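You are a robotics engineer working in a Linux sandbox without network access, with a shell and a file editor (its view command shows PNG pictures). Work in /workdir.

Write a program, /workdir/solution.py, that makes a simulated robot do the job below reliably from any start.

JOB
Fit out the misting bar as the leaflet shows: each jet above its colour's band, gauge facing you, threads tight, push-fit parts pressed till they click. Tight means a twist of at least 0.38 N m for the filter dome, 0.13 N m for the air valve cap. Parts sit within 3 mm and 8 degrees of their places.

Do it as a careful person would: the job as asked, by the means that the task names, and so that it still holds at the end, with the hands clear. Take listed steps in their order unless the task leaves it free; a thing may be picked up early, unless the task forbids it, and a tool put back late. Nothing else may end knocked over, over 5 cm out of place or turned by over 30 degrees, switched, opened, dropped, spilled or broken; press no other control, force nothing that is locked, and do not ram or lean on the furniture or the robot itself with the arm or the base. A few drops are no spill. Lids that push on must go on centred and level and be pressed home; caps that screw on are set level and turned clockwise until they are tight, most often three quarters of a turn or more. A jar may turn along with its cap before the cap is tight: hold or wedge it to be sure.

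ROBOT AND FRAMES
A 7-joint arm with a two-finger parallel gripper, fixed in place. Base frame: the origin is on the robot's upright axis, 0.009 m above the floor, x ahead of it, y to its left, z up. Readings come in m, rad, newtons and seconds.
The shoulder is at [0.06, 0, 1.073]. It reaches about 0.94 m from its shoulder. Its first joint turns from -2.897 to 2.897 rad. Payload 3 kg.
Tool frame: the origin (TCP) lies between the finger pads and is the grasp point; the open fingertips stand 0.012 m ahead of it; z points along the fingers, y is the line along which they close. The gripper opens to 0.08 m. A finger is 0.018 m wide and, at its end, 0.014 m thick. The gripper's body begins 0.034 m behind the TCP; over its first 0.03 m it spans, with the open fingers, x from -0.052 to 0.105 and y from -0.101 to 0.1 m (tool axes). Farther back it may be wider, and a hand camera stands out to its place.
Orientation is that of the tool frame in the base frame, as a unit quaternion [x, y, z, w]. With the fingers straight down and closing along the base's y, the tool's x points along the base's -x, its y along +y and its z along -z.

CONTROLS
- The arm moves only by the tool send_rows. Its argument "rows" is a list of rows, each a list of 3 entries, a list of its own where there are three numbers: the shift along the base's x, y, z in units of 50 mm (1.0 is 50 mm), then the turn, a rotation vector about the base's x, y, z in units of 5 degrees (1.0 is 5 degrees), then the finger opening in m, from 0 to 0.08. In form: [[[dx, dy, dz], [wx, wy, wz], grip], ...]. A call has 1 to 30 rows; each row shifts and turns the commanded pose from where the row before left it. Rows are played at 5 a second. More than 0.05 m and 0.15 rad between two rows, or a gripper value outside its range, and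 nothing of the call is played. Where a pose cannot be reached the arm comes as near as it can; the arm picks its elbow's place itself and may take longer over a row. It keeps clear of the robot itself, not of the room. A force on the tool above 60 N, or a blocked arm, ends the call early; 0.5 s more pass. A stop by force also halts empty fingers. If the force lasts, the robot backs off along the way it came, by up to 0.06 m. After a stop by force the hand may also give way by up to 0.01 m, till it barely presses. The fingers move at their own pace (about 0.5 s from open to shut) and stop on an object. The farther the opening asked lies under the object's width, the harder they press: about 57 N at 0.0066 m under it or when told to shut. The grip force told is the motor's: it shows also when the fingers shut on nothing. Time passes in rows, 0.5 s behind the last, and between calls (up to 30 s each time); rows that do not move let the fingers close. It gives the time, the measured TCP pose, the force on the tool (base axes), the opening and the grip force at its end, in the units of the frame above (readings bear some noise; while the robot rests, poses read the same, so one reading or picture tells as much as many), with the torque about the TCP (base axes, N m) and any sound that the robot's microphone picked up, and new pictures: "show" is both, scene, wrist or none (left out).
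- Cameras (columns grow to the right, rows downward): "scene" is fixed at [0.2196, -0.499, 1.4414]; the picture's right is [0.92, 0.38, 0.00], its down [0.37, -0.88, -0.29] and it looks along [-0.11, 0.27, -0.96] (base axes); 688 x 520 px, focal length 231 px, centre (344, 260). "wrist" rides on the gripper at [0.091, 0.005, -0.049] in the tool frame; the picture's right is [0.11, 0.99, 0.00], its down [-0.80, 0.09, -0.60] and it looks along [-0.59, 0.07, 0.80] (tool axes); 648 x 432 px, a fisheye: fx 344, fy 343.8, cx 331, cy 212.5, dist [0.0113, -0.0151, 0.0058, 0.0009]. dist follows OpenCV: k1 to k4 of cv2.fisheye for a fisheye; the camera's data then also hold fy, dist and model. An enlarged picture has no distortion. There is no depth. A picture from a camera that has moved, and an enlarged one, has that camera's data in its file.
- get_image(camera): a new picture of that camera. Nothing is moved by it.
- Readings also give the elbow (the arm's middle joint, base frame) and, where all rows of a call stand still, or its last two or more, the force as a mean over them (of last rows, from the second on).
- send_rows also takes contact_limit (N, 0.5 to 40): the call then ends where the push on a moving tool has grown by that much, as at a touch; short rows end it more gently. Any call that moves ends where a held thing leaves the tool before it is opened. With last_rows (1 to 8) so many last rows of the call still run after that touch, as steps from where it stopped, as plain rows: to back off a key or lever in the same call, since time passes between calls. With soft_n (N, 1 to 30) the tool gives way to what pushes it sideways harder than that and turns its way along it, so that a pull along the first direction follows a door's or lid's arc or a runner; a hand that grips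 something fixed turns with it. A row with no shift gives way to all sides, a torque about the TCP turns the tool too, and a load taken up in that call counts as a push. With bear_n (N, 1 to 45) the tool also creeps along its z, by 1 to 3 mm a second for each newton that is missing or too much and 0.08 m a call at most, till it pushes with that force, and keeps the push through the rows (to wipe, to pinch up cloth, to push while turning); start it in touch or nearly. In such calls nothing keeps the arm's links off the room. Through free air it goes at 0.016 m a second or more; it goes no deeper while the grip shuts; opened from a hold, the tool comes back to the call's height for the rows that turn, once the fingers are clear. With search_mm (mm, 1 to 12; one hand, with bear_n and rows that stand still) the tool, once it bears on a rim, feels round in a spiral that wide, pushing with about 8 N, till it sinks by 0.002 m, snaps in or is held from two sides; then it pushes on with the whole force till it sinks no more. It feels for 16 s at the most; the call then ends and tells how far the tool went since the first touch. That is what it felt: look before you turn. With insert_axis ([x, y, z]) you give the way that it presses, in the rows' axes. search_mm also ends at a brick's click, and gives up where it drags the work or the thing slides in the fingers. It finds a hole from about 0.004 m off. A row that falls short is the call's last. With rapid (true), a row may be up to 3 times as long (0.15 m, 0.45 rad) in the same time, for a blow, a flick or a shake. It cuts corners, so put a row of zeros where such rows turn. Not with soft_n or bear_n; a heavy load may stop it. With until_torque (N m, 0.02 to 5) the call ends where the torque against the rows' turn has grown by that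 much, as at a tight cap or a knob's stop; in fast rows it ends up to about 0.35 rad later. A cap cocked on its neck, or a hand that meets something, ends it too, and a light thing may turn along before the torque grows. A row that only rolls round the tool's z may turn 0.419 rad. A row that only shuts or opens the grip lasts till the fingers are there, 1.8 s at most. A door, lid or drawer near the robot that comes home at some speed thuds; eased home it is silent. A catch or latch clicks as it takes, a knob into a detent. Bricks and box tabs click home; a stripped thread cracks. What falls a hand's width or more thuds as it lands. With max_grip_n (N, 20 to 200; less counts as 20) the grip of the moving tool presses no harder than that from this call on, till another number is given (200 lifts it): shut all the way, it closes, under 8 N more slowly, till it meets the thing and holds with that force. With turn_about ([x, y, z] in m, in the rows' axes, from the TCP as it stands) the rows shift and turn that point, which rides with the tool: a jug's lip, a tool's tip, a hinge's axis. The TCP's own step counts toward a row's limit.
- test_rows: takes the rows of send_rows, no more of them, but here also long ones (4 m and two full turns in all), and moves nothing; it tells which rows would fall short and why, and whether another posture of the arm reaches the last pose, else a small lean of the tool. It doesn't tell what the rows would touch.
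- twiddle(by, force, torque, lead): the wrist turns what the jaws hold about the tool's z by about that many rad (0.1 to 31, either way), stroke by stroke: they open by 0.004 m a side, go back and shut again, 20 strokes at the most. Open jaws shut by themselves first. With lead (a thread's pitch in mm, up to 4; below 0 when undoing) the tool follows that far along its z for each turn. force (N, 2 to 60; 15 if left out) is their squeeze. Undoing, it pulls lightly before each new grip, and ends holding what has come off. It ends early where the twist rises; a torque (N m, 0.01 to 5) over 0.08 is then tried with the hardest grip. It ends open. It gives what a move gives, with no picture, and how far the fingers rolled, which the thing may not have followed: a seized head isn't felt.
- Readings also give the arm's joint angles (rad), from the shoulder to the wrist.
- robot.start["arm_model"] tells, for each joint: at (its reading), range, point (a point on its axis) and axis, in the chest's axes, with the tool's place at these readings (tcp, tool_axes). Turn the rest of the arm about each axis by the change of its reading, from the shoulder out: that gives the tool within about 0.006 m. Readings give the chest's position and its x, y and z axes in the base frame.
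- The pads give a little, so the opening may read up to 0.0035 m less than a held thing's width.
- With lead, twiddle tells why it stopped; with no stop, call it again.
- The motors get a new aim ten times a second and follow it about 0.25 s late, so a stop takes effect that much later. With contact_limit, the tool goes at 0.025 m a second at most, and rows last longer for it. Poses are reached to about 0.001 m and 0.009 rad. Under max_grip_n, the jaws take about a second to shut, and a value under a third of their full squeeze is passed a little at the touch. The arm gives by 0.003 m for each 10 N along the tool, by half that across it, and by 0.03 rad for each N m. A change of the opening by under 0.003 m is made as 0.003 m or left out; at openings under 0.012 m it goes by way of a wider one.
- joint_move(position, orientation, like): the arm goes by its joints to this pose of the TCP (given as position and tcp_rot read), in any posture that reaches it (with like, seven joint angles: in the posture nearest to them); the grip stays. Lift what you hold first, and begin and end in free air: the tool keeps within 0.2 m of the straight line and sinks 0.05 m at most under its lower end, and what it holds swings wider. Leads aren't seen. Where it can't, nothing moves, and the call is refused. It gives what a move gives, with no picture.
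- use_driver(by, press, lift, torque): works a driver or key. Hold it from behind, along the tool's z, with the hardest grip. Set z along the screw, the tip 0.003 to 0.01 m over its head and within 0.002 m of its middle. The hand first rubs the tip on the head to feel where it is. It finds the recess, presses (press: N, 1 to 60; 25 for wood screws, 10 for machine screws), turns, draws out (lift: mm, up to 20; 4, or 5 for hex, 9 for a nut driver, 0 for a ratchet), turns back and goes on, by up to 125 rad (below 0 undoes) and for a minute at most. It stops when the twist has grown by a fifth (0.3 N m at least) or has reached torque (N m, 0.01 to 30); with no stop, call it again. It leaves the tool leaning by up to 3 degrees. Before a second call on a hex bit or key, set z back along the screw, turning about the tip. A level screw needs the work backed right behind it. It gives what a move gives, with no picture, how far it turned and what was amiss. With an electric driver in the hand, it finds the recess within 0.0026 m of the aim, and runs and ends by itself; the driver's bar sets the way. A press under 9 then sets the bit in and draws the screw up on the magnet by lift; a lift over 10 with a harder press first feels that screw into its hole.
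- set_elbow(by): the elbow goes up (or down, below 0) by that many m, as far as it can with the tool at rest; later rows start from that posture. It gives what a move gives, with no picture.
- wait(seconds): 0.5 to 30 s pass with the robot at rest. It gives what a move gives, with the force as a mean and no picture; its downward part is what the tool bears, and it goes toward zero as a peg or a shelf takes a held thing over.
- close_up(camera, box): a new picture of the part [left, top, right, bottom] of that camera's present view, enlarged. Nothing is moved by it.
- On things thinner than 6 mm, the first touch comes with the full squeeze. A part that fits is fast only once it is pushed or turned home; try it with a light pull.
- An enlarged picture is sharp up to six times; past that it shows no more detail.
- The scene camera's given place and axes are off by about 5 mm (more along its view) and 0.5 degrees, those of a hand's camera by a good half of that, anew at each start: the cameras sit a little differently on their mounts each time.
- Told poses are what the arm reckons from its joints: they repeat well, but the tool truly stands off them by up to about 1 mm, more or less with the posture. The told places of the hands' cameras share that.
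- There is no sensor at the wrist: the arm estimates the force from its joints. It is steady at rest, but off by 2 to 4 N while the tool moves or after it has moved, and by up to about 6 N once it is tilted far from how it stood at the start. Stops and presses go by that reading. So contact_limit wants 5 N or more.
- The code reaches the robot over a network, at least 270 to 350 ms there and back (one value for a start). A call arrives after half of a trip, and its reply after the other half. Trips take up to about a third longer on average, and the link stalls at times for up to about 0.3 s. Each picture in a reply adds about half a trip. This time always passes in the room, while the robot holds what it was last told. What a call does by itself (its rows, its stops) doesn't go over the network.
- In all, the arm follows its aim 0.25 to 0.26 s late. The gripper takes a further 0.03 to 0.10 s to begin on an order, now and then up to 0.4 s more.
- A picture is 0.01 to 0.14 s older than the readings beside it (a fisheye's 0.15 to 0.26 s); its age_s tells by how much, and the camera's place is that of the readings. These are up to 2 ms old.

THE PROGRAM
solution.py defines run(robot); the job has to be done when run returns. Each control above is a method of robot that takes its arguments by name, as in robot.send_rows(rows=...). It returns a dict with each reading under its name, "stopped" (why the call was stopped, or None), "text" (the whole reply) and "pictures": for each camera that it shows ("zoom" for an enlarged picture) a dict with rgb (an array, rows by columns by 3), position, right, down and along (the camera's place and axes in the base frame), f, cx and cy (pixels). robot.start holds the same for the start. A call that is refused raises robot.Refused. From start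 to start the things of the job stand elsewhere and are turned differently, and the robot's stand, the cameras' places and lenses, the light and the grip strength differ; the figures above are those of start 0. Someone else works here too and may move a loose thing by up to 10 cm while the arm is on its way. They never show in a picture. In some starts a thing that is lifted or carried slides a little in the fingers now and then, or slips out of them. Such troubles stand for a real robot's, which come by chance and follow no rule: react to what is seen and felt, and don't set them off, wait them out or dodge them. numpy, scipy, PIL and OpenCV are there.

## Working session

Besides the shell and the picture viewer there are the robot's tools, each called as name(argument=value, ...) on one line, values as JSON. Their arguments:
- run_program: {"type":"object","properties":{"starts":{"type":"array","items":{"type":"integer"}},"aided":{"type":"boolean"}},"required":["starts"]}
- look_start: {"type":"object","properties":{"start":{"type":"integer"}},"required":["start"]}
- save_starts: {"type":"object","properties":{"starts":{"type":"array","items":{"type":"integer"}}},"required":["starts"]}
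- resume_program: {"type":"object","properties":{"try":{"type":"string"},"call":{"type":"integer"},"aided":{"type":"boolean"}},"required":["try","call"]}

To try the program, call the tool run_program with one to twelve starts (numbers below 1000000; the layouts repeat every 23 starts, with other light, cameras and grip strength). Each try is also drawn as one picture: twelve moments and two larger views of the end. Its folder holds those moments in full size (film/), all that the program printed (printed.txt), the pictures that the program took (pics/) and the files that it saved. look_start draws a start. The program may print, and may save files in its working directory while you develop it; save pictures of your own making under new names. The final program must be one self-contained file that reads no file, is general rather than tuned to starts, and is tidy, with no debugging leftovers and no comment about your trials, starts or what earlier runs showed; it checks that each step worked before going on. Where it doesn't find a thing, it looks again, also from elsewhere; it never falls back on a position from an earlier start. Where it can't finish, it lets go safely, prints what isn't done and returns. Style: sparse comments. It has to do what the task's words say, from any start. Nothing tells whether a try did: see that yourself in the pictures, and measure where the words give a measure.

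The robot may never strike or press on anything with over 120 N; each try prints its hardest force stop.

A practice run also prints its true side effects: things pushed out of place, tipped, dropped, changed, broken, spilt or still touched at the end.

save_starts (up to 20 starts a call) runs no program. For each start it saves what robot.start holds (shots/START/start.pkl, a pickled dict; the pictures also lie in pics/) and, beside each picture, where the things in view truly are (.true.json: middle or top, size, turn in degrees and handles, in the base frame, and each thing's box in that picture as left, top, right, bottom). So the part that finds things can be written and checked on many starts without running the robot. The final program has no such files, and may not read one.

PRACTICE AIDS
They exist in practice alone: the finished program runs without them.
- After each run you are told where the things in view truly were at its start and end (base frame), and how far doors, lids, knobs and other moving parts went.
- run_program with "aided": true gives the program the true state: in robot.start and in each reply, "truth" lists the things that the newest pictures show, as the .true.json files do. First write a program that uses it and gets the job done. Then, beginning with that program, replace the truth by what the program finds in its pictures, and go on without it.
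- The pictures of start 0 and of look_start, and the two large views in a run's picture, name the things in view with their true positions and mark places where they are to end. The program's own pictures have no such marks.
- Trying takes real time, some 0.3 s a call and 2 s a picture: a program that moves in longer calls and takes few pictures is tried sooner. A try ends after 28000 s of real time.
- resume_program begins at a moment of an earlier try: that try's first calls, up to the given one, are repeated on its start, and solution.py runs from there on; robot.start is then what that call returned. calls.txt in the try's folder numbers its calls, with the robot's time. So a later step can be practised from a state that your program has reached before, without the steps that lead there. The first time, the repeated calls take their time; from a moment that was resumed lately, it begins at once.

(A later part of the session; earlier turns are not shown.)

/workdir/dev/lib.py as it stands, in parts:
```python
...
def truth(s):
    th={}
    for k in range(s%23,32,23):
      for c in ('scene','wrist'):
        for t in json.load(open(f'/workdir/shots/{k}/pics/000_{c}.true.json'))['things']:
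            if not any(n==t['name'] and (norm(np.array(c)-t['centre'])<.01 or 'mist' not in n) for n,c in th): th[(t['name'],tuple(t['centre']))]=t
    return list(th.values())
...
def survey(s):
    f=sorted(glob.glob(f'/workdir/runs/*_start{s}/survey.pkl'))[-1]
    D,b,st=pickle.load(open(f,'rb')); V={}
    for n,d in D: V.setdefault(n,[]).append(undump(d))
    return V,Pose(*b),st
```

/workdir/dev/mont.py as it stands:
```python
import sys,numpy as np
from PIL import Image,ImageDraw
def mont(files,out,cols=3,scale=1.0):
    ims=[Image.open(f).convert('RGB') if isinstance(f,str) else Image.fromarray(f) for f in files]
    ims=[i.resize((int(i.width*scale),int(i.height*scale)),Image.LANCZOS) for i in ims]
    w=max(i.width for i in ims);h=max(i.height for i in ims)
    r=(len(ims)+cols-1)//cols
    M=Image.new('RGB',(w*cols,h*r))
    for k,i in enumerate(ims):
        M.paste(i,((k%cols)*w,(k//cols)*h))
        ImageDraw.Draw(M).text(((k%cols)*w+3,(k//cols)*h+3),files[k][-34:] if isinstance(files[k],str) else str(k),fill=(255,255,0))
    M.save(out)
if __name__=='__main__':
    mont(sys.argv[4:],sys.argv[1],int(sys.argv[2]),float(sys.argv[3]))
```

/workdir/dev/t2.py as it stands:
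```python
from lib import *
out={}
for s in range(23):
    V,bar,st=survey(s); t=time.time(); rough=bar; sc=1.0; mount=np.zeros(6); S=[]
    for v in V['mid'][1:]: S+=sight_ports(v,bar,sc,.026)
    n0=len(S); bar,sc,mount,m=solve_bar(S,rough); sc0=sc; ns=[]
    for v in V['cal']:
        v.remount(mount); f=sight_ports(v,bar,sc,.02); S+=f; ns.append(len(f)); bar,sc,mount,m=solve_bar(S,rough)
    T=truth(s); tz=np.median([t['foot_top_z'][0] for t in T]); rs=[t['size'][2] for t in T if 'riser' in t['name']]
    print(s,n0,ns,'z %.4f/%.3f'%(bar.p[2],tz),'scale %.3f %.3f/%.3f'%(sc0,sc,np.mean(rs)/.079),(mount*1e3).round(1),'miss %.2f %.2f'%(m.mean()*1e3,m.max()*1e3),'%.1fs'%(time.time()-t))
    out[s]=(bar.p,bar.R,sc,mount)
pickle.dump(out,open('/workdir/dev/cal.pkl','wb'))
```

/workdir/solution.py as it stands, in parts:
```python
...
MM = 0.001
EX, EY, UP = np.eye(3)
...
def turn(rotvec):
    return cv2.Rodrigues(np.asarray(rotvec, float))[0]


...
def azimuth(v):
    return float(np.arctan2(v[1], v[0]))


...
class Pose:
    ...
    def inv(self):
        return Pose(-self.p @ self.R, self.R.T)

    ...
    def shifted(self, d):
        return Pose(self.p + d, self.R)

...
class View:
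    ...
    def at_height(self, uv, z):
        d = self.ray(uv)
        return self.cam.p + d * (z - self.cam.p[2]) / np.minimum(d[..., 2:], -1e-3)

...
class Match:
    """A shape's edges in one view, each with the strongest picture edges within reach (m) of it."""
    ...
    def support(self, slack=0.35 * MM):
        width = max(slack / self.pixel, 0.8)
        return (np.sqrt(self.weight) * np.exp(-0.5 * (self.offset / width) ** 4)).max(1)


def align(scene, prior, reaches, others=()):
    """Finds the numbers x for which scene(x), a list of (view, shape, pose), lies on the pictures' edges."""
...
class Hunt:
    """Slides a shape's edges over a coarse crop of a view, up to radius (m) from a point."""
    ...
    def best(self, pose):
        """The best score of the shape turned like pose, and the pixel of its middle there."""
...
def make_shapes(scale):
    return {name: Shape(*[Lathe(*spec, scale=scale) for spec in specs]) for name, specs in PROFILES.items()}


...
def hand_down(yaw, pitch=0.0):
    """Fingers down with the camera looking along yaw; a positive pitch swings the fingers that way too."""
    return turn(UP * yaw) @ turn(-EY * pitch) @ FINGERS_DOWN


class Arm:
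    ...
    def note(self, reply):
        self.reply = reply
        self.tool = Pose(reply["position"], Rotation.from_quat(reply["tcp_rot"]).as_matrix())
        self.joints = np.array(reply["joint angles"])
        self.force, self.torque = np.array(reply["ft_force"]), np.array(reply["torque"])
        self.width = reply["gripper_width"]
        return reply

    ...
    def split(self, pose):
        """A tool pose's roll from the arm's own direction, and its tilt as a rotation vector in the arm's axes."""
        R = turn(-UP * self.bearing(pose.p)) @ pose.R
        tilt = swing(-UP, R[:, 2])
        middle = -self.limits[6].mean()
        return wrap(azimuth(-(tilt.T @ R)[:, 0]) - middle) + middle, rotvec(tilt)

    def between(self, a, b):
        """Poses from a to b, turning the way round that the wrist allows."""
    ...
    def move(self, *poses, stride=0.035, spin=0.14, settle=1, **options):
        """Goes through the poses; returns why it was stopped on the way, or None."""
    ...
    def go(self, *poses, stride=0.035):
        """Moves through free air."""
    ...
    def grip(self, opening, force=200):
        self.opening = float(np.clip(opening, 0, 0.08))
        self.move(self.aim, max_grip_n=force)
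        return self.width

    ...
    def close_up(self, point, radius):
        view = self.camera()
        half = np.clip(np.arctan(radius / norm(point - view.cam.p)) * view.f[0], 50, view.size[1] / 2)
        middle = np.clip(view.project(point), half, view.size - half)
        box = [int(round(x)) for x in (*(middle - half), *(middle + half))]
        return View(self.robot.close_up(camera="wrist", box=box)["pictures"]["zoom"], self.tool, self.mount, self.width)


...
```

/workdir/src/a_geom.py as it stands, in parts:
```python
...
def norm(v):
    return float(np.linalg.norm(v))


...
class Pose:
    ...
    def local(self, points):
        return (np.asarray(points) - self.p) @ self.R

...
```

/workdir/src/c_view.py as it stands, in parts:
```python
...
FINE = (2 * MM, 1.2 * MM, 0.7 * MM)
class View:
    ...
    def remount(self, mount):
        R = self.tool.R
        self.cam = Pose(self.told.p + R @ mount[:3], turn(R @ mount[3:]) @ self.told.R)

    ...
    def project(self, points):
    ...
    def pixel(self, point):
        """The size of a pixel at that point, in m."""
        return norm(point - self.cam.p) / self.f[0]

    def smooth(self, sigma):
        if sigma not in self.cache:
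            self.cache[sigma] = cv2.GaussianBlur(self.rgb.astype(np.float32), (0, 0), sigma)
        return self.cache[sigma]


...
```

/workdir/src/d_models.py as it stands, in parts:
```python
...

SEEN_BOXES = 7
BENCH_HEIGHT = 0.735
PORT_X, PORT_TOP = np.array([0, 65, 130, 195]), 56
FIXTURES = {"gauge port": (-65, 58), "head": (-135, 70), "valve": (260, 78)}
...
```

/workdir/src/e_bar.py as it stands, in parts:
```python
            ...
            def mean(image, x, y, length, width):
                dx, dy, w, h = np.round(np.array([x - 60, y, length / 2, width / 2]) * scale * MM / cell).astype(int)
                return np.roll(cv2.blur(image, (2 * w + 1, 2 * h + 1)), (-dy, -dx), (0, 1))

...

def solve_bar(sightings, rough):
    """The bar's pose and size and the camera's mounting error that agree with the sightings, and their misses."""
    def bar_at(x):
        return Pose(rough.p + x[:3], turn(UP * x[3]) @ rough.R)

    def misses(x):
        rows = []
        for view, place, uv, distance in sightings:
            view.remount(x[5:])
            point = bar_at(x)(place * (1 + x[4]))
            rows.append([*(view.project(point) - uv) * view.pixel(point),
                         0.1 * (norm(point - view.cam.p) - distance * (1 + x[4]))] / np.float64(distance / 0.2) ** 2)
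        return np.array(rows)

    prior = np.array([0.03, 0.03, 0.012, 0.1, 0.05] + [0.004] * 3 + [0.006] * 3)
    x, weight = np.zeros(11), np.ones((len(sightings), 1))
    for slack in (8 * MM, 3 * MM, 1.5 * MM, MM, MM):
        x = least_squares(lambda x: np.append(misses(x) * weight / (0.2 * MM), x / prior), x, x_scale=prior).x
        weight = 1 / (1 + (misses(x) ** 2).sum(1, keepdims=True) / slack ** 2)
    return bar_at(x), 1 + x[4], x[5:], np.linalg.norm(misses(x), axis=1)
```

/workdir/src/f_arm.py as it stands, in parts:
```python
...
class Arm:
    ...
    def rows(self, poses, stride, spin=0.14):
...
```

```bash
cd /workdir/dev && cat > t3.py <<'EOF'
from lib import *
C=pickle.load(open('cal.pkl','rb')); ims=[]
for s in (0,1,2,7,14,16):
    V,bar,st=survey(s); v=V['fingers'][0]; v.remount(C[s][3]); im=np.clip(255*(v.rgb/255.)**0.6,0,255).astype(np.uint8).copy()
    for y in (-13.1,-8.2,0,8.2,13.1):
        for z in (-5,0,10.6):
            u=v.project(v.tool(np.array([9,y,z])*MM)); cv2.circle(im,tuple(int(a) for a in u),3,(0,255,0),-1)
    ims.append(im); print(s,v.opening)
mont(ims,'/tmp/a.png',3,.7)
EOF
python t3.py
```

```text
0 0.0
1 0.0
2 0.0
7 0.0
14 0.0
16 0.0
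```

View /tmp/a.png

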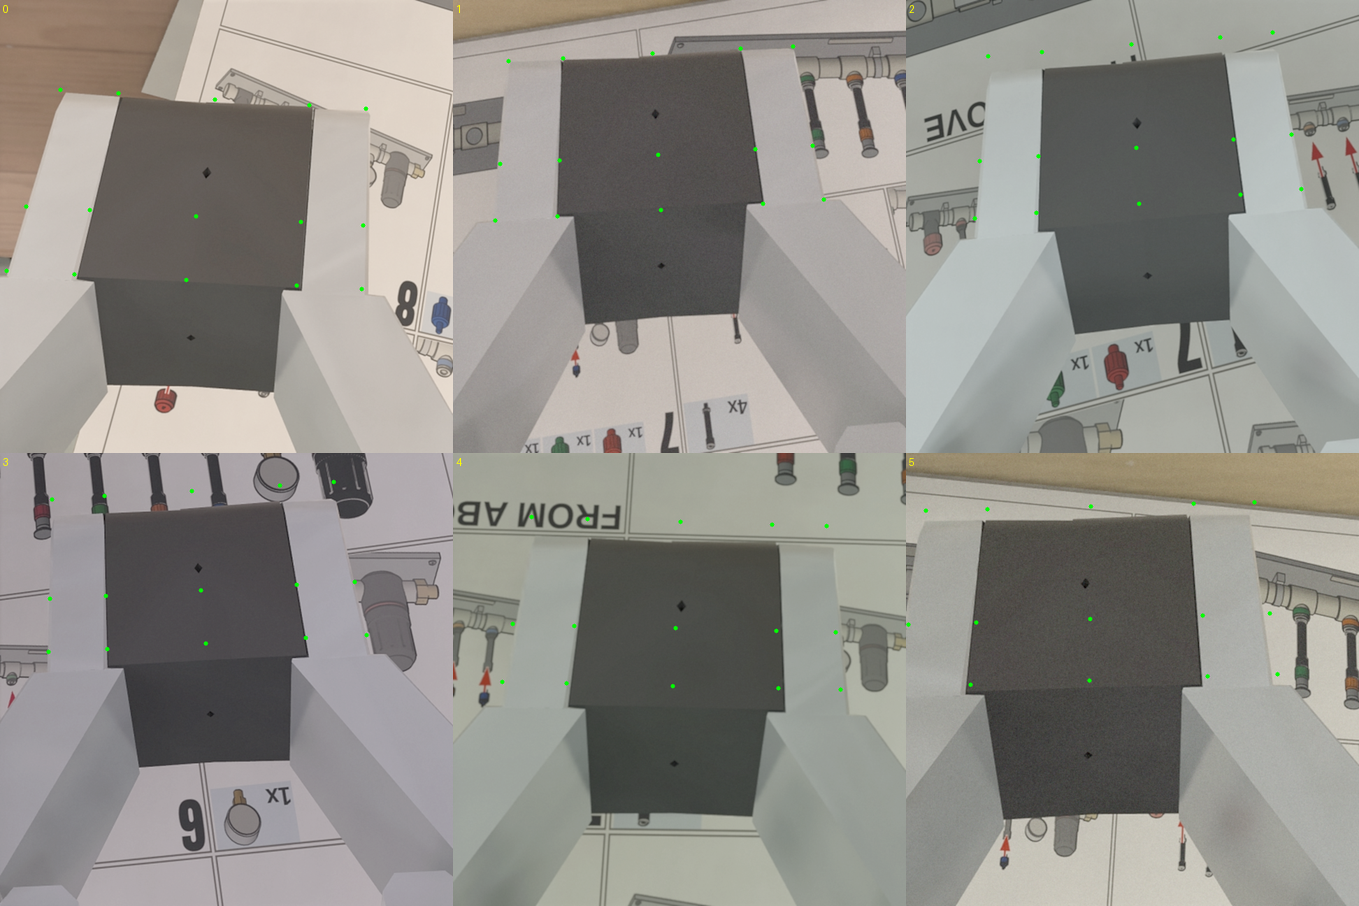

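```bash
cd /workdir/dev && cat > t3.py <<'EOF'
from lib import *
C=pickle.load(open('cal.pkl','rb')); ims=[];P=[]
for s in range(23):
    V,bar,st=survey(s); v=V['fingers'][0]; v.remount(C[s][3])
    p=v.tool(np.array([8.8,0,3.3])*MM); uv=v.project(p); r=int(4*MM/v.pixel(p))
    d=v.smooth(3.0).mean(2)/(v.smooth(9.0).mean(2)+2); u0,v0=np.round(uv).astype(int)-r
    lo,_,spot,_=cv2.minMaxLoc(d[v0:v0+2*r,u0:u0+2*r]); uv=np.array(spot)+[u0,v0]
    ray=v.tool.R.T@v.ray(uv); e=v.tool.local(v.cam.p); q=e+ray*(8.8*MM-e[0])/ray[0]; P.append(q*1e3)
    print(s,round(lo,2),(q*1e3).round(2))
print(np.mean(P,0),np.std(P,0))
EOF
python t3.py
```

```text
0 0.44 [8.8  0.23 3.77]
1 0.5 [ 8.8  -0.06  4.18]
2 0.46 [8.8  0.13 2.42]
3 0.45 [8.8  0.61 3.17]
4 0.39 [8.8  0.4  2.99]
5 0.38 [8.8  0.16 2.32]
6 0.38 [ 8.8  -0.24  3.12]
7 0.45 [ 8.8  -0.1   2.35]
8 0.35 [8.8  0.24 3.17]
9 0.51 [8.8  0.14 2.81]
10 0.38 [8.8  0.   2.51]
11 0.42 [ 8.8  -0.21  3.03]
12 0.38 [8.8  0.02 2.49]
13 0.4 [ 8.8  -0.06  2.76]
14 0.4 [8.8  0.37 2.14]
15 0.42 [8.8  0.45 3.28]
16 0.42 [ 8.8  -0.41  3.28]
17 0.49 [ 8.8  -0.36  3.21]
18 0.46 [8.8  0.44 2.63]
19 0.52 [ 8.8  -0.04  4.83]
20 0.4 [8.8  0.47 1.52]
21 0.43 [8.8  0.19 2.75]
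22 0.36 [8.8  0.19 2.73]
[8.8    0.1113 2.9335] [0.     0.2688 0.6767]
```

```bash
cd /workdir && python - <<'EOF'
s=open('src/e_bar.py').read()
s=s.replace('''def solve_bar(sightings, rough):''','''def sight_notch(view):
    """The dark notch between the shut pads, as a sighting without a place on the bar."""
    point = view.tool(PAD_NOTCH)
    near = np.zeros(view.rgb.shape[:2], np.uint8)
    cv2.circle(near, [int(x) for x in view.project(point)], int(5 * MM / view.pixel(point)), 1, -1)
    darkest, _, spot, _ = cv2.minMaxLoc(view.smooth(3.0).mean(2) / (view.smooth(9.0).mean(2) + 2), near)
    return [(view, None, np.array(spot), 0.1)] if darkest < 0.7 else []


def solve_bar(sightings, rough):''')
s=s.replace('''            point = bar_at(x)(place * (1 + x[4]))
            rows.append([*(view.project(point) - uv) * view.pixel(point),
                         0.1 * (norm(point - view.cam.p) - distance * (1 + x[4]))] / np.float64(distance / 0.2) ** 2)
''','''            point = view.tool(PAD_NOTCH) if place is None else bar_at(x)(place * (1 + x[4]))
            depth = 0 if place is None else norm(point - view.cam.p) - distance * (1 + x[4])
            rows.append(np.append((view.project(point) - uv) * view.pixel(point), 0.1 * depth) / (distance / 0.2) ** 2)
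''')
open('src/e_bar.py','w').write(s)
s=open('src/d_models.py').read()
s=s.replace("SEEN_BOXES = 7\n","SEEN_BOXES = 7\nPAD_NOTCH = np.array([8.8, 0, 3.2]) * MM\n")
open('src/d_models.py','w').write(s)
s=open('dev/t2.py').read()
s=s.replace("    T=truth(s)","    v=V['fingers'][0]; v.remount(mount); S+=sight_notch(v); bar,sc,mount,m=solve_bar(S,rough)\n    T=truth(s)")
open('dev/t2.py','w').write(s)
EOF
cd dev; python t2.py
```

```text
0 6 [2, 2, 2, 2] z 0.7306/0.731 scale 1.036 1.057/1.051 [-2.5  3.   4.4 -2.3  0.7  3.4] miss 0.15 0.26 0.9s
1 6 [2, 2, 3, 2] z 0.7365/0.737 scale 0.963 0.960/0.962 [ 2.2  1.9 -3.8  1.7 -7.6  0.2] miss 0.12 0.17 0.8s
2 6 [2, 2, 2, 2] z 0.7436/0.743 scale 1.004 0.999/1.000 [ 2.9 -0.5 -3.7 -0.1 -0.8 -1.9] miss 0.11 0.22 0.8s
3 6 [2, 2, 2, 2] z 0.7467/0.747 scale 1.006 0.991/0.987 [ 1.9 -0.4 -3.2 -5.8  1.7  0.7] miss 0.20 0.32 0.8s
4 6 [2, 2, 2, 2] z 0.7417/0.741 scale 0.973 0.936/0.937 [ 0.1  1.6  2.3 -2.9  0.6  1.1] miss 0.12 0.23 0.8s
5 6 [2, 2, 2, 2] z 0.7332/0.733 scale 1.052 1.082/1.076 [ 0.9  1.3  3.2 -3.3  2.  -3.5] miss 0.14 0.33 0.8s
6 6 [2, 3, 3, 2] z 0.7340/0.734 scale 0.945 0.935/0.937 [ 0.4  1.1 -3.1  7.9  2.3  3.9] miss 0.09 0.11 0.9s
7 6 [2, 3, 3, 2] z 0.7337/0.733 scale 0.984 0.997/1.000 [ 3.9  1.  -6.7  3.3  5.9 -1.3] miss 0.17 0.30 0.9s
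8 6 [2, 2, 2, 2] z 0.7464/0.746 scale 1.057 1.068/1.076 [ 2.2  0.7 -2.  -0.7 -4.5 -6.1] miss 0.12 0.20 0.8s
9 6 [2, 2, 2, 2] z 0.7377/0.737 scale 1.007 1.018/1.013 [ 1.5  5.4 -3.9 -6.5 -3.4 -1. ] miss 0.09 0.18 0.8s
10 6 [2, 3, 3, 2] z 0.7323/0.732 scale 0.943 0.925/0.924 [ 0.7  0.4  2.1  0.2 -6.4 -3.6] miss 0.11 0.20 0.9s
11 6 [2, 2, 2, 2] z 0.7401/0.740 scale 0.981 0.962/0.962 [-0.5  2.2 -1.   5.5  3.2  1.1] miss 0.11 0.19 0.8s
12 6 [2, 2, 3, 2] z 0.7299/0.730 scale 0.955 0.963/0.962 [ 2.1  2.6 -3.5 -3.7 -1.6  1. ] miss 0.11 0.25 0.8s
13 6 [2, 2, 2, 2] z 0.7474/0.747 scale 1.010 0.982/0.987 [ 2.   3.8 -0.   4.6  2.5  2.5] miss 0.10 0.16 0.8s
14 6 [2, 2, 2, 2] z 0.7482/0.748 scale 0.987 0.949/0.949 [ 1.5 -0.   0.2 -1.  -4.2 -3.6] miss 0.16 0.26 0.8s
15 6 [2, 2, 2, 2] z 0.7424/0.742 scale 1.015 1.006/1.000 [-1.1  0.7 -0.3 -0.2 -3.   3. ] miss 0.27 0.44 0.8s
16 6 [2, 2, 2, 2] z 0.7314/0.730 scale 1.046 1.078/1.076 [-4.7  3.9  2.2  1.5 -2.  -4.2] miss 0.18 0.25 0.8s
17 6 [2, 2, 2, 2] z 0.7392/0.739 scale 1.032 1.058/1.063 [ 4.   0.3 -6.2  2.5  1.7  3.8] miss 0.15 0.21 0.8s
18 6 [2, 2, 3, 2] z 0.7399/0.740 scale 0.953 0.937/0.937 [ 0.1  0.5 -4.9 -4.3  0.7  0.9] miss 0.13 0.24 0.8s
19 6 [2, 2, 3, 2] z 0.7456/0.745 scale 0.967 0.937/0.937 [ 0.9  0.8 -3.5 -2.7  1.7  0.9] miss 0.14 0.27 0.9s
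20 5 [2, 2, 2, 2] z 0.7375/0.739 scale 0.960 0.946/0.949 [ 0.5 -2.3 -2.4 -0.6  1.9 -3.2] miss 0.19 0.26 0.8s
21 6 [2, 2, 3, 2] z 0.7405/0.740 scale 0.964 0.945/0.949 [-2.1  1.  -2.8  2.8 -4.4 -1.5] miss 0.08 0.14 0.8s
22 6 [2, 2, 2, 2] z 0.7397/0.740 scale 1.048 1.060/1.063 [-2.2 -0.3  0.7 -3.8  7.8 -0.5] miss 0.16 0.26 0.8s
```

```bash
cd /workdir
python - <<'EOF'
import pickle,numpy as np
p,R,s,m=pickle.load(open('/workdir/dev/cal.pkl','rb'))[7]
open('/workdir/dev/x0.py','w').write(f'''
np.set_printoptions(precision=4,suppress=True,linewidth=200)
BAR=Pose({p.tolist()},{R.tolist()}); SC={s}; MOUNT=np.array({m.tolist()})
'''+'''
SH=make_shapes(SC); TZ=BAR.p[2]; YAW=azimuth(BAR.R[:,1]); NP=[0]
def draw(view,items,name):
    im=np.clip(255*(view.rgb/255.)**0.7,0,255).astype(np.uint8).copy()
    for sh,po in items:
        m=Match(view,sh,po,0.001,[i for i in items if i[1] is not po])
        if m.count:
            for (u,v),s in zip(m.uv,m.support()): cv2.circle(im,(int(u*16),int(v*16)),16,(0,255,0) if s>.5 else (255,0,255),-1,cv2.LINE_AA,4)
    cv2.imwrite('d%02d_%s.png'%(NP[0],name),im[...,::-1]); NP[0]+=1
class X(Arm):
    def __init__(s,robot):
        Arm.__init__(s,robot); s.mount=MOUNT
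    def say(s,n):
        r=s.reply; known=('stopped','text','time','position','tcp_rot','ft_force','torque','gripper_width','grip_force','joint angles','elbow',"joints allow a turn about the tool's z of",'chest position','chest axes','pictures','truth')
        print(n,'t=%.1f'%r['time'],'bar',(BAR.local(s.tool.p)*1e3).round(1),'F',(s.force@BAR.R).round(1),'T',s.torque.round(2),'w %.1f g %.0f'%(s.width*1e3,r['grip_force']),r['stopped'] or '',{k:v for k,v in r.items() if k not in known} or '')
    def travel(s,po,h=.17):
        z=max(TZ+h,min(po.p[2],s.aim.p[2])); a=s.aim.shifted(UP*max(0,z-s.aim.p[2])); b=po.shifted(UP*max(0,z-po.p[2]))
        s.go(a,*s.between(a,b),po)
    def find(s,kind,po,rad=.012,name=None,others=(),z=1e-3):
        sh=SH[kind]; mid=po(sh.middle); v=s.close_up(mid,sh.reach+rad+.005)
        po=po.shifted(v.at_height(Hunt(v,sh,mid,rad,None,others).best(po)[1],mid[2])-mid)
        po=po.shifted(align(lambda d:[(v,sh,po.shifted(d))],[.005,.005,z],FINE,others))
        print(' found',kind,(BAR.local(po.p)*1e3).round(1),round(Match(v,sh,po,MM,others).support().mean(),2)); draw(v,[(sh,po)],name or kind); return po
    def inhand(s,kind,hold,prior=(.002,.0005,.002,.02,.05)):
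        sh=SH[kind]; v=s.close_up((s.tool*hold)(sh.middle),sh.reach+.012)
        f=lambda x: Pose(x[:3],turn([x[3],x[4],0]))*hold
        x=align(lambda x:[(v,sh,s.tool*f(x))],prior,(.003,)+FINE); print(' inhand',kind,(x[:3]*1e3).round(2),np.degrees(x[3:]).round(1),round(Match(v,sh,s.tool*f(x),MM).support().mean(),2))
        draw(v,[(sh,s.tool*f(x))],'hand_'+kind); return f(x)
    def still(s,n,**k):
        s.note(s.robot.send_rows(rows=[[[0,0,0],[0,0,0],s.opening]]*n,**k)); s.aim=s.tool
def site(x,z): return Pose(BAR(np.array([x,0,z])*MM*SC))
''')
EOF
cat > dev/x1.py <<'EOF'
def run(robot):
    A=X(robot)
    R=hand_down(YAW)
    for i,(xy,off,mode) in enumerate((((.365,.556),0,'step'),((.414,.523),.0015,'bear'),((.464,.489),.003,'search'))):
        po=Pose([*xy,TZ+.005]); A.opening=.035
        A.travel(Pose(po.p+UP*.11,R)); po=A.find('riser',po)
        A.go(Pose(po.p+UP*.074,R)); A.say('at'); A.grip(0); A.say('grip'); hold=A.tool.inv()*po
        A.move(A.aim.shifted(UP*.004)); A.say('up4'); A.go(A.aim.shifted(UP*.09)); A.say('up')
        T=site(65*i,56); A.travel(Pose(T.p+UP*.008-R@hold.p,R)); hold=A.inhand('riser',hold); T=A.find('port',T,.004,others=[(SH['riser'],A.tool*hold)])
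        A.go(Pose(T.p+UP*.002-R@hold.p+BAR.R[:,0]*off,R)); A.say('hover'); print(' foot',(BAR.local(A.tool(hold.p))*1e3).round(1))
        if mode=='step':
            for k in range(12):
                A.move(A.aim.shifted(-UP*.002),settle=2); A.say('down foot %.1f'%(BAR.local(A.tool(hold.p))[2]*1e3))
                if A.force[2]>42: break
            print(A.reply['text'])
        elif mode=='bear':
            for f in (10,25,45): A.still(8,bear_n=f); A.say('bear %d foot %.1f'%(f,BAR.local(A.tool(hold.p))[2]*1e3))
            print(A.reply['text'])
        else:
            A.still(8,bear_n=40,search_mm=4); A.say('search foot %.1f'%(BAR.local(A.tool(hold.p))[2]*1e3)); print(A.reply['text'])
        A.note(robot.wait(seconds=.5)); A.say('wait')
        A.still(6,bear_n=2); A.say('unload')
        A.grip(.035); A.say('open'); A.go(A.aim.shifted(UP*.03)); A.find('riser',T.shifted(-UP*.011),.004,z=.005)
EOF
cat src/*.py dev/x0.py dev/x1.py > solution.py
```

```text
(no output)
```

run_program(starts=[7])

```text
start 7: the program ran to its end; ended at 108 s after 61 calls; force stops 0; side effects: none; picture: runs/011_start7/film.png
truly, at the start (base frame, m): seal ring middle [-0.002, 0.678, 0.76], turned -56.0 degrees; valve float middle [0.233, 0.578, 0.751], turned -162.0 degrees; mesh cartridge middle [0.057, 0.758, 0.763], turned 35.0 degrees; filter dome middle [0.206, 0.485, 0.758], turned 119.0 degrees; air valve cap middle [0.514, 0.323, 0.745], turned 36.0 degrees; small pressure gauge middle [0.24, 0.661, 0.748], turned -33.0 degrees; mist riser middle [0.365, 0.556, 0.777], turned 63.0 degrees; mist riser middle [0.414, 0.523, 0.777], turned -44.0 degrees; mist riser middle [0.464, 0.489, 0.777], turned -176.0 degrees; mist riser middle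 [0.514, 0.456, 0.777], turned 96.0 degrees; blue jet middle [0.4, 0.368, 0.741], turned 83.0 degrees; orange jet middle [0.439, 0.383, 0.741], turned 123.0 degrees; green jet middle [0.542, 0.51, 0.749], turned -102.0 degrees; red jet middle [0.444, 0.569, 0.749], turned 115.0 degrees; mist spreader middle [0.607, 0.425, 0.742], turned 85.0 degrees; mist spreader middle [0.292, 0.405, 0.742], turned -153.0 degrees
truly, at the end (base frame, m): seal ring middle [-0.002, 0.678, 0.76], turned -56.0 degrees; valve float middle [0.233, 0.578, 0.751], turned -162.0 degrees; mesh cartridge middle [0.057, 0.758, 0.763], turned 35.0 degrees; filter dome middle [0.206, 0.485, 0.758], turned 119.0 degrees; air valve cap middle [0.514, 0.323, 0.745], turned 36.0 degrees; small pressure gauge middle [0.24, 0.661, 0.748], turned -33.0 degrees; mist riser middle [0.298, 0.693, 0.817], turned 63.0 degrees; mist riser middle [0.354, 0.66, 0.817], turned -44.0 degrees; mist riser middle [0.475, 0.676, 0.743], turned -4.0 degrees; mist riser middle [0.514, 0.456, 0.777], turned 96.0 degrees; blue jet middle [0.4, 0.368, 0.741], turned 83.0 degrees; orange jet middle [0.439, 0.383, 0.741], turned 123.0 degrees; green jet middle [0.542, 0.51, 0.749], turned -102.0 degrees; red jet middle [0.444, 0.569, 0.749], turned 115.0 degrees; mist spreader middle [0.607, 0.425, 0.742], turned 85.0 degrees; mist spreader middle [0.292, 0.405, 0.742], turned -153.0 degrees
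ints allow a turn about the tool's z of: [2.269, -4.189]
chest position: [-0.0007, -0.0012, 1.073]
chest axes: [[1.0, 0.0, 0.0007], [0.0, 1.0, 0.0012], [-0.0007, -0.0012, 1.0]]
wait t=63.3 bar [ 64.6   1.3 119.3] F [ -0.9 -14.5  44.9] T [-0.52  0.08  0.08] w 14.8 g 58  {'mean force': [-8.09, -11.94, 44.94]}
unload t=65.3 bar [ 64.7   0.7 119.3] F [-3.4  2.8  1.8] T [ 0.04 -0.11  0.17] w 14.8 g 58  {'mean force': [-2.6, 1.28, 10.15]}
open t=67.2 bar [ 64.7   0.6 119.2] F [-0.3  0.1  2. ] T [-0.2   0.02  0.15] w 34.9 g 0  {'mean force': [-0.44, 0.25, 2.1]}
 found riser [64.6  0.  45.4] 0.96
 found riser [246.5 -89.9   5.2] 0.88
at t=74.5 bar [246.7 -90.3  79.5] F [-1.5 -0.2  1.7] T [-0.05 -0.03  0.14] w 34.9 g 0  {'mean force': [-1.02, 0.46, 1.78]}
grip t=75.9 bar [246.9 -90.2  79.2] F [-1.4 -0.2  1.7] T [-0.05 -0.06  0.12] w 14.8 g 58  {'mean force': [-1.21, 0.63, 2.1]}
up4 t=77.1 bar [246.8 -90.5  82.6] F [-0.8 -0.5 -0.3] T [ 0.01 -0.05 -0.02] w 14.8 g 58  
up t=78.9 bar [246.8 -89.6 172.7] F [-0.9  0.7  0.4] T [-0.15 -0.05 -0.04] w 14.8 g 58  {'mean force': [-0.69, 0.67, 0.76]}
 inhand riser [ 0.35 -0.4  -0.21] [-0.4 -0.2] 0.96
 found port [129.5  -0.4  56.5] 0.98
hover t=84.1 bar [133.3  -0.2 132.9] F [-1.7  0.5  1.4] T [-0.25 -0.18  0.15] w 14.8 g 58  {'mean force': [-1.05, 1.37, 1.55]}
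 foot [133.5   0.2  59.1]
search foot 55.5 t=101.5 bar [133.5  -0.  129.3] F [ 0.5 -0.6  7.7] T [-0.24  0.09  0.09] w 14.8 g 58  {'mean force': [-0.27, 0.14, 9.08], 'the tool went since the first touch': [0.0002, 0.0, -0.0007]}
time: 101.5
position: [0.414, 0.6241, 0.863]
tcp_rot: [-0.486, 0.874, -0.001, 0.003]
ft_force: [0.1, -0.8, 7.7]
mean force: [-0.27, 0.14, 9.08]
torque: [-0.24, 0.09, 0.09]
gripper_width: 0.0148
grip_force: 58.2
joint angles: [0.892, 0.773, 0.208, 1.482, -0.19, 0.904, 0.147]
elbow: [0.222, 0.2271, 1.243]
joints allow a turn about the tool's z of: [2.443, -4.014]
the tool went since the first touch: [0.0002, 0.0, -0.0007]
chest position: [-0.0001, -0.0001, 1.073]
chest axes: [[1.0, 0.0, 0.0001], [0.0, 1.0, 0.0002], [-0.0001, -0.0002, 1.0]]
wait t=102.8 bar [133.5  -0.  129.3] F [ 0.7 -0.8  7.8] T [-0.24  0.1   0.09] w 14.8 g 58  {'mean force': [0.18, -0.95, 7.85]}
unload t=104.9 bar [133.1  -0.4 129.3] F [-0.3 -0.3  1.1] T [-0.1   0.09  0.1 ] w 14.8 g 58  {'mean force': [0.11, -0.1, 2.8]}
open t=106.3 bar [133.2  -0.3 129.4] F [-0.2 -0.1  0.9] T [-0.1   0.08  0.1 ] w 34.9 g 0  {'mean force': [-0.17, 0.0, 0.95]}
 found riser [132.4  -3.8  47.2] 0.22
```

```bash
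cd /workdir && sed -e "s/{'mean force': \[[^]]*\]}//; s/'mean force': \[[^]]*\], //" runs/011_start7/printed.txt | grep -v "^\(time\|position\|tcp_rot\|ft_force\|mean force\|torque\|gripper_w\|grip_force\|joint\|elbow\|chest\)" | head -48; sed -i "s/'pictures','truth')/'pictures','truth','mean force')/" dev/x0.py; python dev/mont.py /tmp/a.png 4 .5 runs/011_start7/d0[0-3]*.png
```

```text
 found riser [127.1 -83.2   5.2] 0.9
at t=5.7 bar [127.3 -83.7  79. ] F [-1.1  1.1  1.5] T [-0.24 -0.07  0.05] w 34.4 g 0  
grip t=7.2 bar [127.3 -83.7  79.1] F [-0.9  1.1  1.5] T [-0.23 -0.06  0.05] w 15.0 g 58  
up4 t=8.5 bar [127.5 -83.1  82.9] F [-1.6  0.7 -0.1] T [-0.24 -0.1  -0.05] w 15.0 g 58  
up t=10.3 bar [127.5 -83.2 173.5] F [-0.9  1.8 -0.4] T [-0.33 -0.01 -0.06] w 15.0 g 58  
 inhand riser [ 0.62 -0.16 -0.72] [-0.6 -0.3] 0.95
 found port [-0.2 -0.1 56.5] 0.98
hover t=15.6 bar [  0.3  -0.4 132.1] F [-0.4  1.   1.5] T [-0.14  0.07  0.16] w 15.0 g 58  
 foot [-0.2  0.2 58.9]
down foot 56.8 t=17.1 bar [  0.5  -0.7 130. ] F [-0.6  0.6  1.9] T [-0.13 -0.01  0.29] w 15.0 g 58  
down foot 55.0 t=18.5 bar [  0.1  -0.6 128.2] F [-0.8  1.1  2. ] T [-0.21  0.06  0.27] w 15.0 g 57  
down foot 52.8 t=19.9 bar [  0.3  -0.5 126. ] F [-1.2  0.4  1.9] T [-0.18 -0.03  0.3 ] w 15.0 g 58  
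down foot 50.5 t=21.4 bar [  0.2  -0.5 123.7] F [-0.8 -0.1  1.5] T [-0.06  0.01  0.19] w 15.0 g 58  
down foot 48.4 t=22.8 bar [  0.3  -0.4 121.6] F [-0.5 -0.3  1. ] T [-0.01 -0.1   0.18] w 15.0 g 58  
down foot 47.0 t=24.2 bar [  0.   -0.5 120.2] F [-0.7 -0.3  2.5] T [-0.02 -0.07  0.09] w 15.0 g 58  
down foot 46.9 t=25.6 bar [  0.1  -0.4 120.1] F [-0.6 -1.   5. ] T [-0.06 -0.07  0.08] w 15.0 g 58  
down foot 46.8 t=27.1 bar [  0.3  -0.4 120. ] F [-1.2 -1.2  8. ] T [-0.05  0.03  0.11] w 15.0 g 58  
down foot 45.9 t=28.5 bar [ -0.   -0.4 119.1] F [-0.5 -3.3 10.5] T [-0.17 -0.02  0.07] w 15.0 g 58  {'heard': 'snap'}
down foot 45.9 t=30.0 bar [ -0.   -0.4 119.1] F [-1.  -3.5 13.4] T [-0.15 -0.02  0.05] w 15.0 g 58  
down foot 45.9 t=31.4 bar [ -0.   -0.4 119.1] F [-0.8 -4.8 16.8] T [-0.2  -0.01  0.06] w 15.0 g 58  
down foot 45.8 t=33.0 bar [ -0.   -0.3 119. ] F [-0.2 -6.3 20.1] T [-0.24  0.    0.16] w 15.0 g 58  
wait t=34.4 bar [ -0.   -0.3 119. ] F [-0.3 -6.  20. ] T [-0.21  0.    0.16] w 15.0 g 58  
unload t=36.4 bar [  0.1  -0.4 119. ] F [-2.5  2.   1.8] T [ 0.16 -0.13  0.06] w 15.0 g 58  
open t=37.8 bar [  0.9  -0.9 119. ] F [-0.3  0.3  0.9] T [-0.03 -0.01  0.03] w 35.0 g 0  
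 found riser [-0.4 -0.2 45.4] 0.96
 found riser [186.7 -86.3   5.3] 0.9
at t=45.1 bar [186.6 -85.6  79. ] F [-0.5  1.4  2.4] T [-0.19  0.06  0.22] w 35.0 g 0  
grip t=46.5 bar [186.7 -85.6  79.2] F [-0.7  1.4  2.5] T [-0.18  0.06  0.22] w 14.8 g 59  
up4 t=47.8 bar [186.6 -85.9  83.4] F [-1.   0.8  1.3] T [-0.13 -0.11  0.09] w 14.8 g 58  
up t=49.6 bar [187.  -86.  173.3] F [-1.1  1.   0.8] T [-0.2  -0.03  0.02] w 14.8 g 58  
 inhand riser [ 0.39  0.13 -0.2 ] [ 0.1 -0.2] 0.95
 found port [64.5 -0.4 56.7] 0.99
hover t=54.7 bar [ 65.9  -0.4 133. ] F [-0.4  0.5  2.2] T [-0.21  0.01  0.21] w 14.8 g 58  
 foot [65.7 -0.9 59.3]
bear 10 foot 55.0 t=57.1 bar [ 65.5   0.3 128.7] F [-1.3 -2.4 10.1] T [-0.2   0.1   0.15] w 14.8 g 58  
bear 25 foot 45.7 t=59.6 bar [ 64.8   0.8 119.4] F [-1.2 -7.9 25.6] T [-0.57  0.06  0.15] w 14.8 g 58  {'heard': 'snap'}
bear 45 foot 45.6 t=62.0 bar [ 64.6   1.3 119.3] F [ -0.8 -14.3  44.9] T [-0.57  0.07  0.17] w 14.8 g 58  
wait t=63.3 bar [ 64.6   1.3 119.3] F [ -0.9 -14.5  44.9] T [-0.52  0.08  0.08] w 14.8 g 58  
unload t=65.3 bar [ 64.7   0.7 119.3] F [-3.4  2.8  1.8] T [ 0.04 -0.11  0.17] w 14.8 g 58  
open t=67.2 bar [ 64.7   0.6 119.2] F [-0.3  0.1  2. ] T [-0.2   0.02  0.15] w 34.9 g 0  
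 found riser [64.6  0.  45.4] 0.96
 found riser [246.5 -89.9   5.2] 0.88
at t=74.5 bar [246.7 -90.3  79.5] F [-1.5 -0.2  1.7] T [-0.05 -0.03  0.14] w 34.9 g 0  
grip t=75.9 bar [246.9 -90.2  79.2] F [-1.4 -0.2  1.7] T [-0.05 -0.06  0.12] w 14.8 g 58  
up4 t=77.1 bar [246.8 -90.5  82.6] F [-0.8 -0.5 -0.3] T [ 0.01 -0.05 -0.02] w 14.8 g 58  
up t=78.9 bar [246.8 -89.6 172.7] F [-0.9  0.7  0.4] T [-0.15 -0.05 -0.04] w 14.8 g 58  
 inhand riser [ 0.35 -0.4  -0.21] [-0.4 -0.2] 0.96
 found port [129.5  -0.4  56.5] 0.98
```

View /tmp/a.png

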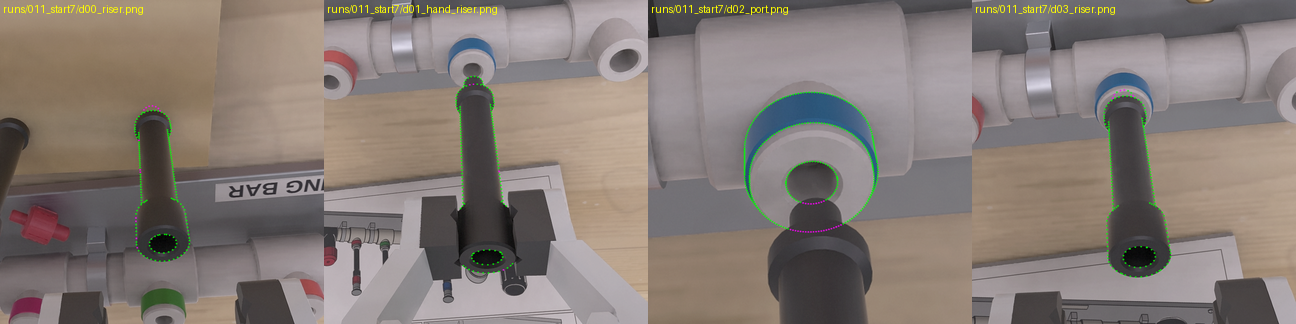

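```bash
cd /workdir
cat > dev/x2.py <<'EOF'
def run(robot):
    A=X(robot)
    R=hand_down(YAW)
    def fetch(kind,p,g,op,force,R=R):
        po=Pose(p); A.opening=op
        A.travel(Pose(po.p+UP*(g+.04),R)); po=A.find(kind,po)
        A.go(Pose(po.p+UP*g,R)); A.say('at'); A.grip(0,force); A.say('grip'); hold=A.tool.inv()*po
        A.move(A.aim.shifted(UP*.004)); A.say('up4'); A.go(A.aim.shifted(UP*.09)); A.say('up'); return hold
    def hover(kind,hold,tk,T,h=.008):
        A.travel(Pose(T.p+UP*h-R@hold.p,R)); hold=A.inhand(kind,hold); T=A.find(tk,T,.004,others=[(SH[kind],A.tool*hold)])
        A.go(Pose(T.p+UP*.002-R@hold.p,R)); print(' foot',(BAR.local(A.tool(hold.p))*1e3).round(1)); return hold,T
    foot=lambda:BAR.local(A.tool(hold.p))[2]*1e3
    def steps(n,d,lim):
        for k in range(n):
            A.move(A.aim.shifted(-UP*d),settle=2); A.say('down foot %.1f'%foot())
            if A.force[2]>lim: break
    hold=fetch('float',[.233,.578,TZ],.039,.04,20); hold,T=hover('float',hold,'valve',site(260,78))
    steps(4,.007,10); A.grip(.03); A.say('open'); A.go(A.aim.shifted(UP*.05)); A.find('float',T.shifted(-UP*.03),.006,z=.005)
    hold=fetch('ring',[-.002,.678,TZ+.025],.0118,.07,20); hold,T=hover('ring',hold,'head',site(-135,70),.015)
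    steps(9,.002,8); A.grip(.065); A.say('open'); A.go(A.aim.shifted(UP*.05)); A.find('ring',T.shifted(-UP*.012),.006,z=.005,others=[(SH['head'],T)])
    hold=fetch('cartridge',[.057,.758,TZ],.055,.05,30); hold,T=hover('cartridge',hold,'head',site(-135,70))
    steps(12,.003,30); A.still(6,bear_n=2); A.grip(.05); A.say('open'); A.go(A.aim.shifted(UP*.04)); A.find('cartridge',T.shifted(-UP*.011),.006,z=.005,others=[(SH['head'],T)])
    hold=fetch('cap',[.514,.323,TZ],.016,.06,40); hold,T=hover('cap',hold,'valve',site(260,78),.02)
    steps(8,.002,6)
    for k in range(3):
        A.note(robot.twiddle(by=6,force=30,torque=.17,lead=2)); A.aim=A.tool; A.say('twiddle'); print([l for l in A.reply['text'].split('\n') if l.split(':')[0] not in A.reply])
        if A.reply['stopped']: break
    A.opening=.06; A.go(A.aim); A.go(Pose(A.aim.p+UP*.04,R)); A.find('cap',T.shifted(-UP*.008),.006,z=.005)
EOF
cat src/*.py dev/x0.py dev/x2.py > solution.py
```

```text
(no output)
```

run_program(starts=[7])

```text
start 7: the program crashed; ended at 41 s after 23 calls; force stops 0; side effects: none; picture: runs/012_start7/film.png
truly, at the start (base frame, m): seal ring middle [-0.002, 0.678, 0.76], turned -56.0 degrees; valve float middle [0.233, 0.578, 0.751], turned -162.0 degrees; mesh cartridge middle [0.057, 0.758, 0.763], turned 35.0 degrees; filter dome middle [0.206, 0.485, 0.758], turned 119.0 degrees; air valve cap middle [0.514, 0.323, 0.745], turned 36.0 degrees; small pressure gauge middle [0.24, 0.661, 0.748], turned -33.0 degrees; mist riser middle [0.365, 0.556, 0.777], turned 63.0 degrees; mist riser middle [0.414, 0.523, 0.777], turned -44.0 degrees; mist riser middle [0.464, 0.489, 0.777], turned -176.0 degrees; mist riser middle [0.514, 0.456, 0.777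], turned 96.0 degrees; blue jet middle [0.4, 0.368, 0.741], turned 83.0 degrees; orange jet middle [0.439, 0.383, 0.741], turned 123.0 degrees; green jet middle [0.542, 0.51, 0.749], turned -102.0 degrees; red jet middle [0.444, 0.569, 0.749], turned 115.0 degrees; mist spreader middle [0.607, 0.425, 0.742], turned 85.0 degrees; mist spreader middle [0.292, 0.405, 0.742], turned -153.0 degrees
truly, at the end (base frame, m): seal ring middle [-0.002, 0.679, 0.76], turned -58.0 degrees; valve float middle [0.521, 0.56, 0.803], turned -162.0 degrees; mesh cartridge middle [0.057, 0.758, 0.763], turned 35.0 degrees; filter dome middle [0.206, 0.485, 0.758], turned 119.0 degrees; air valve cap middle [0.514, 0.323, 0.745], turned 36.0 degrees; small pressure gauge middle [0.24, 0.661, 0.748], turned -33.0 degrees; mist riser middle [0.365, 0.556, 0.777], turned 63.0 degrees; mist riser middle [0.414, 0.523, 0.777], turned -44.0 degrees; mist riser middle [0.464, 0.489, 0.777], turned -176.0 degrees; mist riser middle [0.514, 0.456, 0.777], turned 96.0 degrees; blue jet middle [0.4, 0.368, 0.741], turned 83.0 degrees; orange jet middle [0.439, 0.383, 0.741], turned 123.0 degrees; green jet middle [0.542, 0.51, 0.749], turned -102.0 degrees; red jet middle [0.444, 0.569, 0.749], turned 115.0 degrees; mist spreader middle [0.607, 0.425, 0.742], turned 85.0 degrees; mist spreader middle [0.292, 0.405, 0.742], turned -153.0 degrees
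 found float [   3.  -131.7    0.1] 1.0
at t=6.3 bar [   3.2 -131.4   38.5] F [-1.1  0.9  1.5] T [-0.21 -0.06  0.1 ] w 40.0 g 0  
grip t=8.9 bar [   3.2 -131.4   38.6] F [-1.1  0.9  1.5] T [-0.22 -0.07  0.1 ] w 19.0 g 16  
up4 t=10.1 bar [   3.1 -131.2   43.1] F [-1.2  1.8 -0.5] T [-0.35 -0.04 -0.08] w 19.0 g 16  
up t=11.9 bar [   3.6 -131.6  132.9] F [-0.7  0.4  0.1] T [-0.18  0.02 -0.06] w 19.0 g 16  
 inhand float [ 0.25 -0.16 -0.17] [0.2 0.3] 1.0
 found valve [259.1  -0.6  78.4] 0.83
 foot [258.9  -0.6  80.2]
down foot 73.3 t=19.9 bar [259.4  -0.2 111.7] F [-1.7  1.1  1.6] T [-0.35  0.03  0.16] w 19.0 g 16  
down foot 66.0 t=21.3 bar [259.5   0.6 104.4] F [-1.  -0.3  1.1] T [-0.12 -0.05  0.08] w 19.0 g 16  
down foot 59.2 t=22.7 bar [259.2  -0.2  97.6] F [-0.7  1.   0.8] T [-0.17 -0.03  0.09] w 19.0 g 16  
down foot 52.2 t=24.1 bar [259.2   0.5  90.6] F [-0.6 -0.1  1. ] T [-0.07 -0.02  0.1 ] w 19.0 g 16  
open t=25.6 bar [259.3   0.6  90.6] F [-0.6 -0.4  1. ] T [-0.06 -0.03  0.11] w 30.0 g 0  
 found float [259.2   0.1  52.2] 0.55
 found ring [-250.6 -166.2   25.2] 0.8
at t=35.5 bar [-251.1 -165.6   36.7] F [ 0.1 -0.   1.4] T [-0.06  0.12  0.22] w 70.0 g 0  
grip t=37.9 bar [-251.1 -165.5   36.9] F [ 0.3 -0.1  1.5] T [-0.04  0.13  0.2 ] w 51.9 g 16  
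up4 t=39.1 bar [-251.2 -165.5   40.8] F [ 0.7  0.8 -0.4] T [-0.14  0.25  0.05] w 51.9 g 16  
Traceback (most recent call last):
  File "solution.py", line 735, in run
    hold=fetch('ring',[-.002,.678,TZ+.025],.0118,.07,20); hold,T=hover('ring',hold,'head',site(-135,70),.015)
  File "solution.py", line 724, in fetch
    A.move(A.aim.shifted(UP*.004)); A.say('up4'); A.go(A.aim.shifted(UP*.09)); A.say('up'); return hold
                                                  ~~~~^^^^^^^^^^^^^^^^^^^^^^^
  File "solution.py", line 653, in go
    raise Setback(f"the arm did not get through ({stopped or 'out of reach'})")
<run_path>.Setback: the arm did not get through (stopped in row 3: the held thing left the tool; the commanded pose is now the measured one)
```

```bash
cd /workdir && head -42 runs/012_start7/printed.txt; python dev/mont.py /tmp/a.png 4 .45 runs/012_start7/d*.png
```

```text
 found float [   3.  -131.7    0.1] 1.0
at t=6.3 bar [   3.2 -131.4   38.5] F [-1.1  0.9  1.5] T [-0.21 -0.06  0.1 ] w 40.0 g 0  
grip t=8.9 bar [   3.2 -131.4   38.6] F [-1.1  0.9  1.5] T [-0.22 -0.07  0.1 ] w 19.0 g 16  
up4 t=10.1 bar [   3.1 -131.2   43.1] F [-1.2  1.8 -0.5] T [-0.35 -0.04 -0.08] w 19.0 g 16  
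up t=11.9 bar [   3.6 -131.6  132.9] F [-0.7  0.4  0.1] T [-0.18  0.02 -0.06] w 19.0 g 16  
 inhand float [ 0.25 -0.16 -0.17] [0.2 0.3] 1.0
 found valve [259.1  -0.6  78.4] 0.83
 foot [258.9  -0.6  80.2]
down foot 73.3 t=19.9 bar [259.4  -0.2 111.7] F [-1.7  1.1  1.6] T [-0.35  0.03  0.16] w 19.0 g 16  
down foot 66.0 t=21.3 bar [259.5   0.6 104.4] F [-1.  -0.3  1.1] T [-0.12 -0.05  0.08] w 19.0 g 16  
down foot 59.2 t=22.7 bar [259.2  -0.2  97.6] F [-0.7  1.   0.8] T [-0.17 -0.03  0.09] w 19.0 g 16  
down foot 52.2 t=24.1 bar [259.2   0.5  90.6] F [-0.6 -0.1  1. ] T [-0.07 -0.02  0.1 ] w 19.0 g 16  
open t=25.6 bar [259.3   0.6  90.6] F [-0.6 -0.4  1. ] T [-0.06 -0.03  0.11] w 30.0 g 0  
 found float [259.2   0.1  52.2] 0.55
 found ring [-250.6 -166.2   25.2] 0.8
at t=35.5 bar [-251.1 -165.6   36.7] F [ 0.1 -0.   1.4] T [-0.06  0.12  0.22] w 70.0 g 0  
grip t=37.9 bar [-251.1 -165.5   36.9] F [ 0.3 -0.1  1.5] T [-0.04  0.13  0.2 ] w 51.9 g 16  
up4 t=39.1 bar [-251.2 -165.5   40.8] F [ 0.7  0.8 -0.4] T [-0.14  0.25  0.05] w 51.9 g 16  
Traceback (most recent call last):
  File "solution.py", line 735, in run
    hold=fetch('ring',[-.002,.678,TZ+.025],.0118,.07,20); hold,T=hover('ring',hold,'head',site(-135,70),.015)
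  File "solution.py", line 724, in fetch
    A.move(A.aim.shifted(UP*.004)); A.say('up4'); A.go(A.aim.shifted(UP*.09)); A.say('up'); return hold
                                                  ~~~~^^^^^^^^^^^^^^^^^^^^^^^
  File "solution.py", line 653, in go
    raise Setback(f"the arm did not get through ({stopped or 'out of reach'})")
<run_path>.Setback: the arm did not get through (stopped in row 3: the held thing left the tool; the commanded pose is now the measured one)
```

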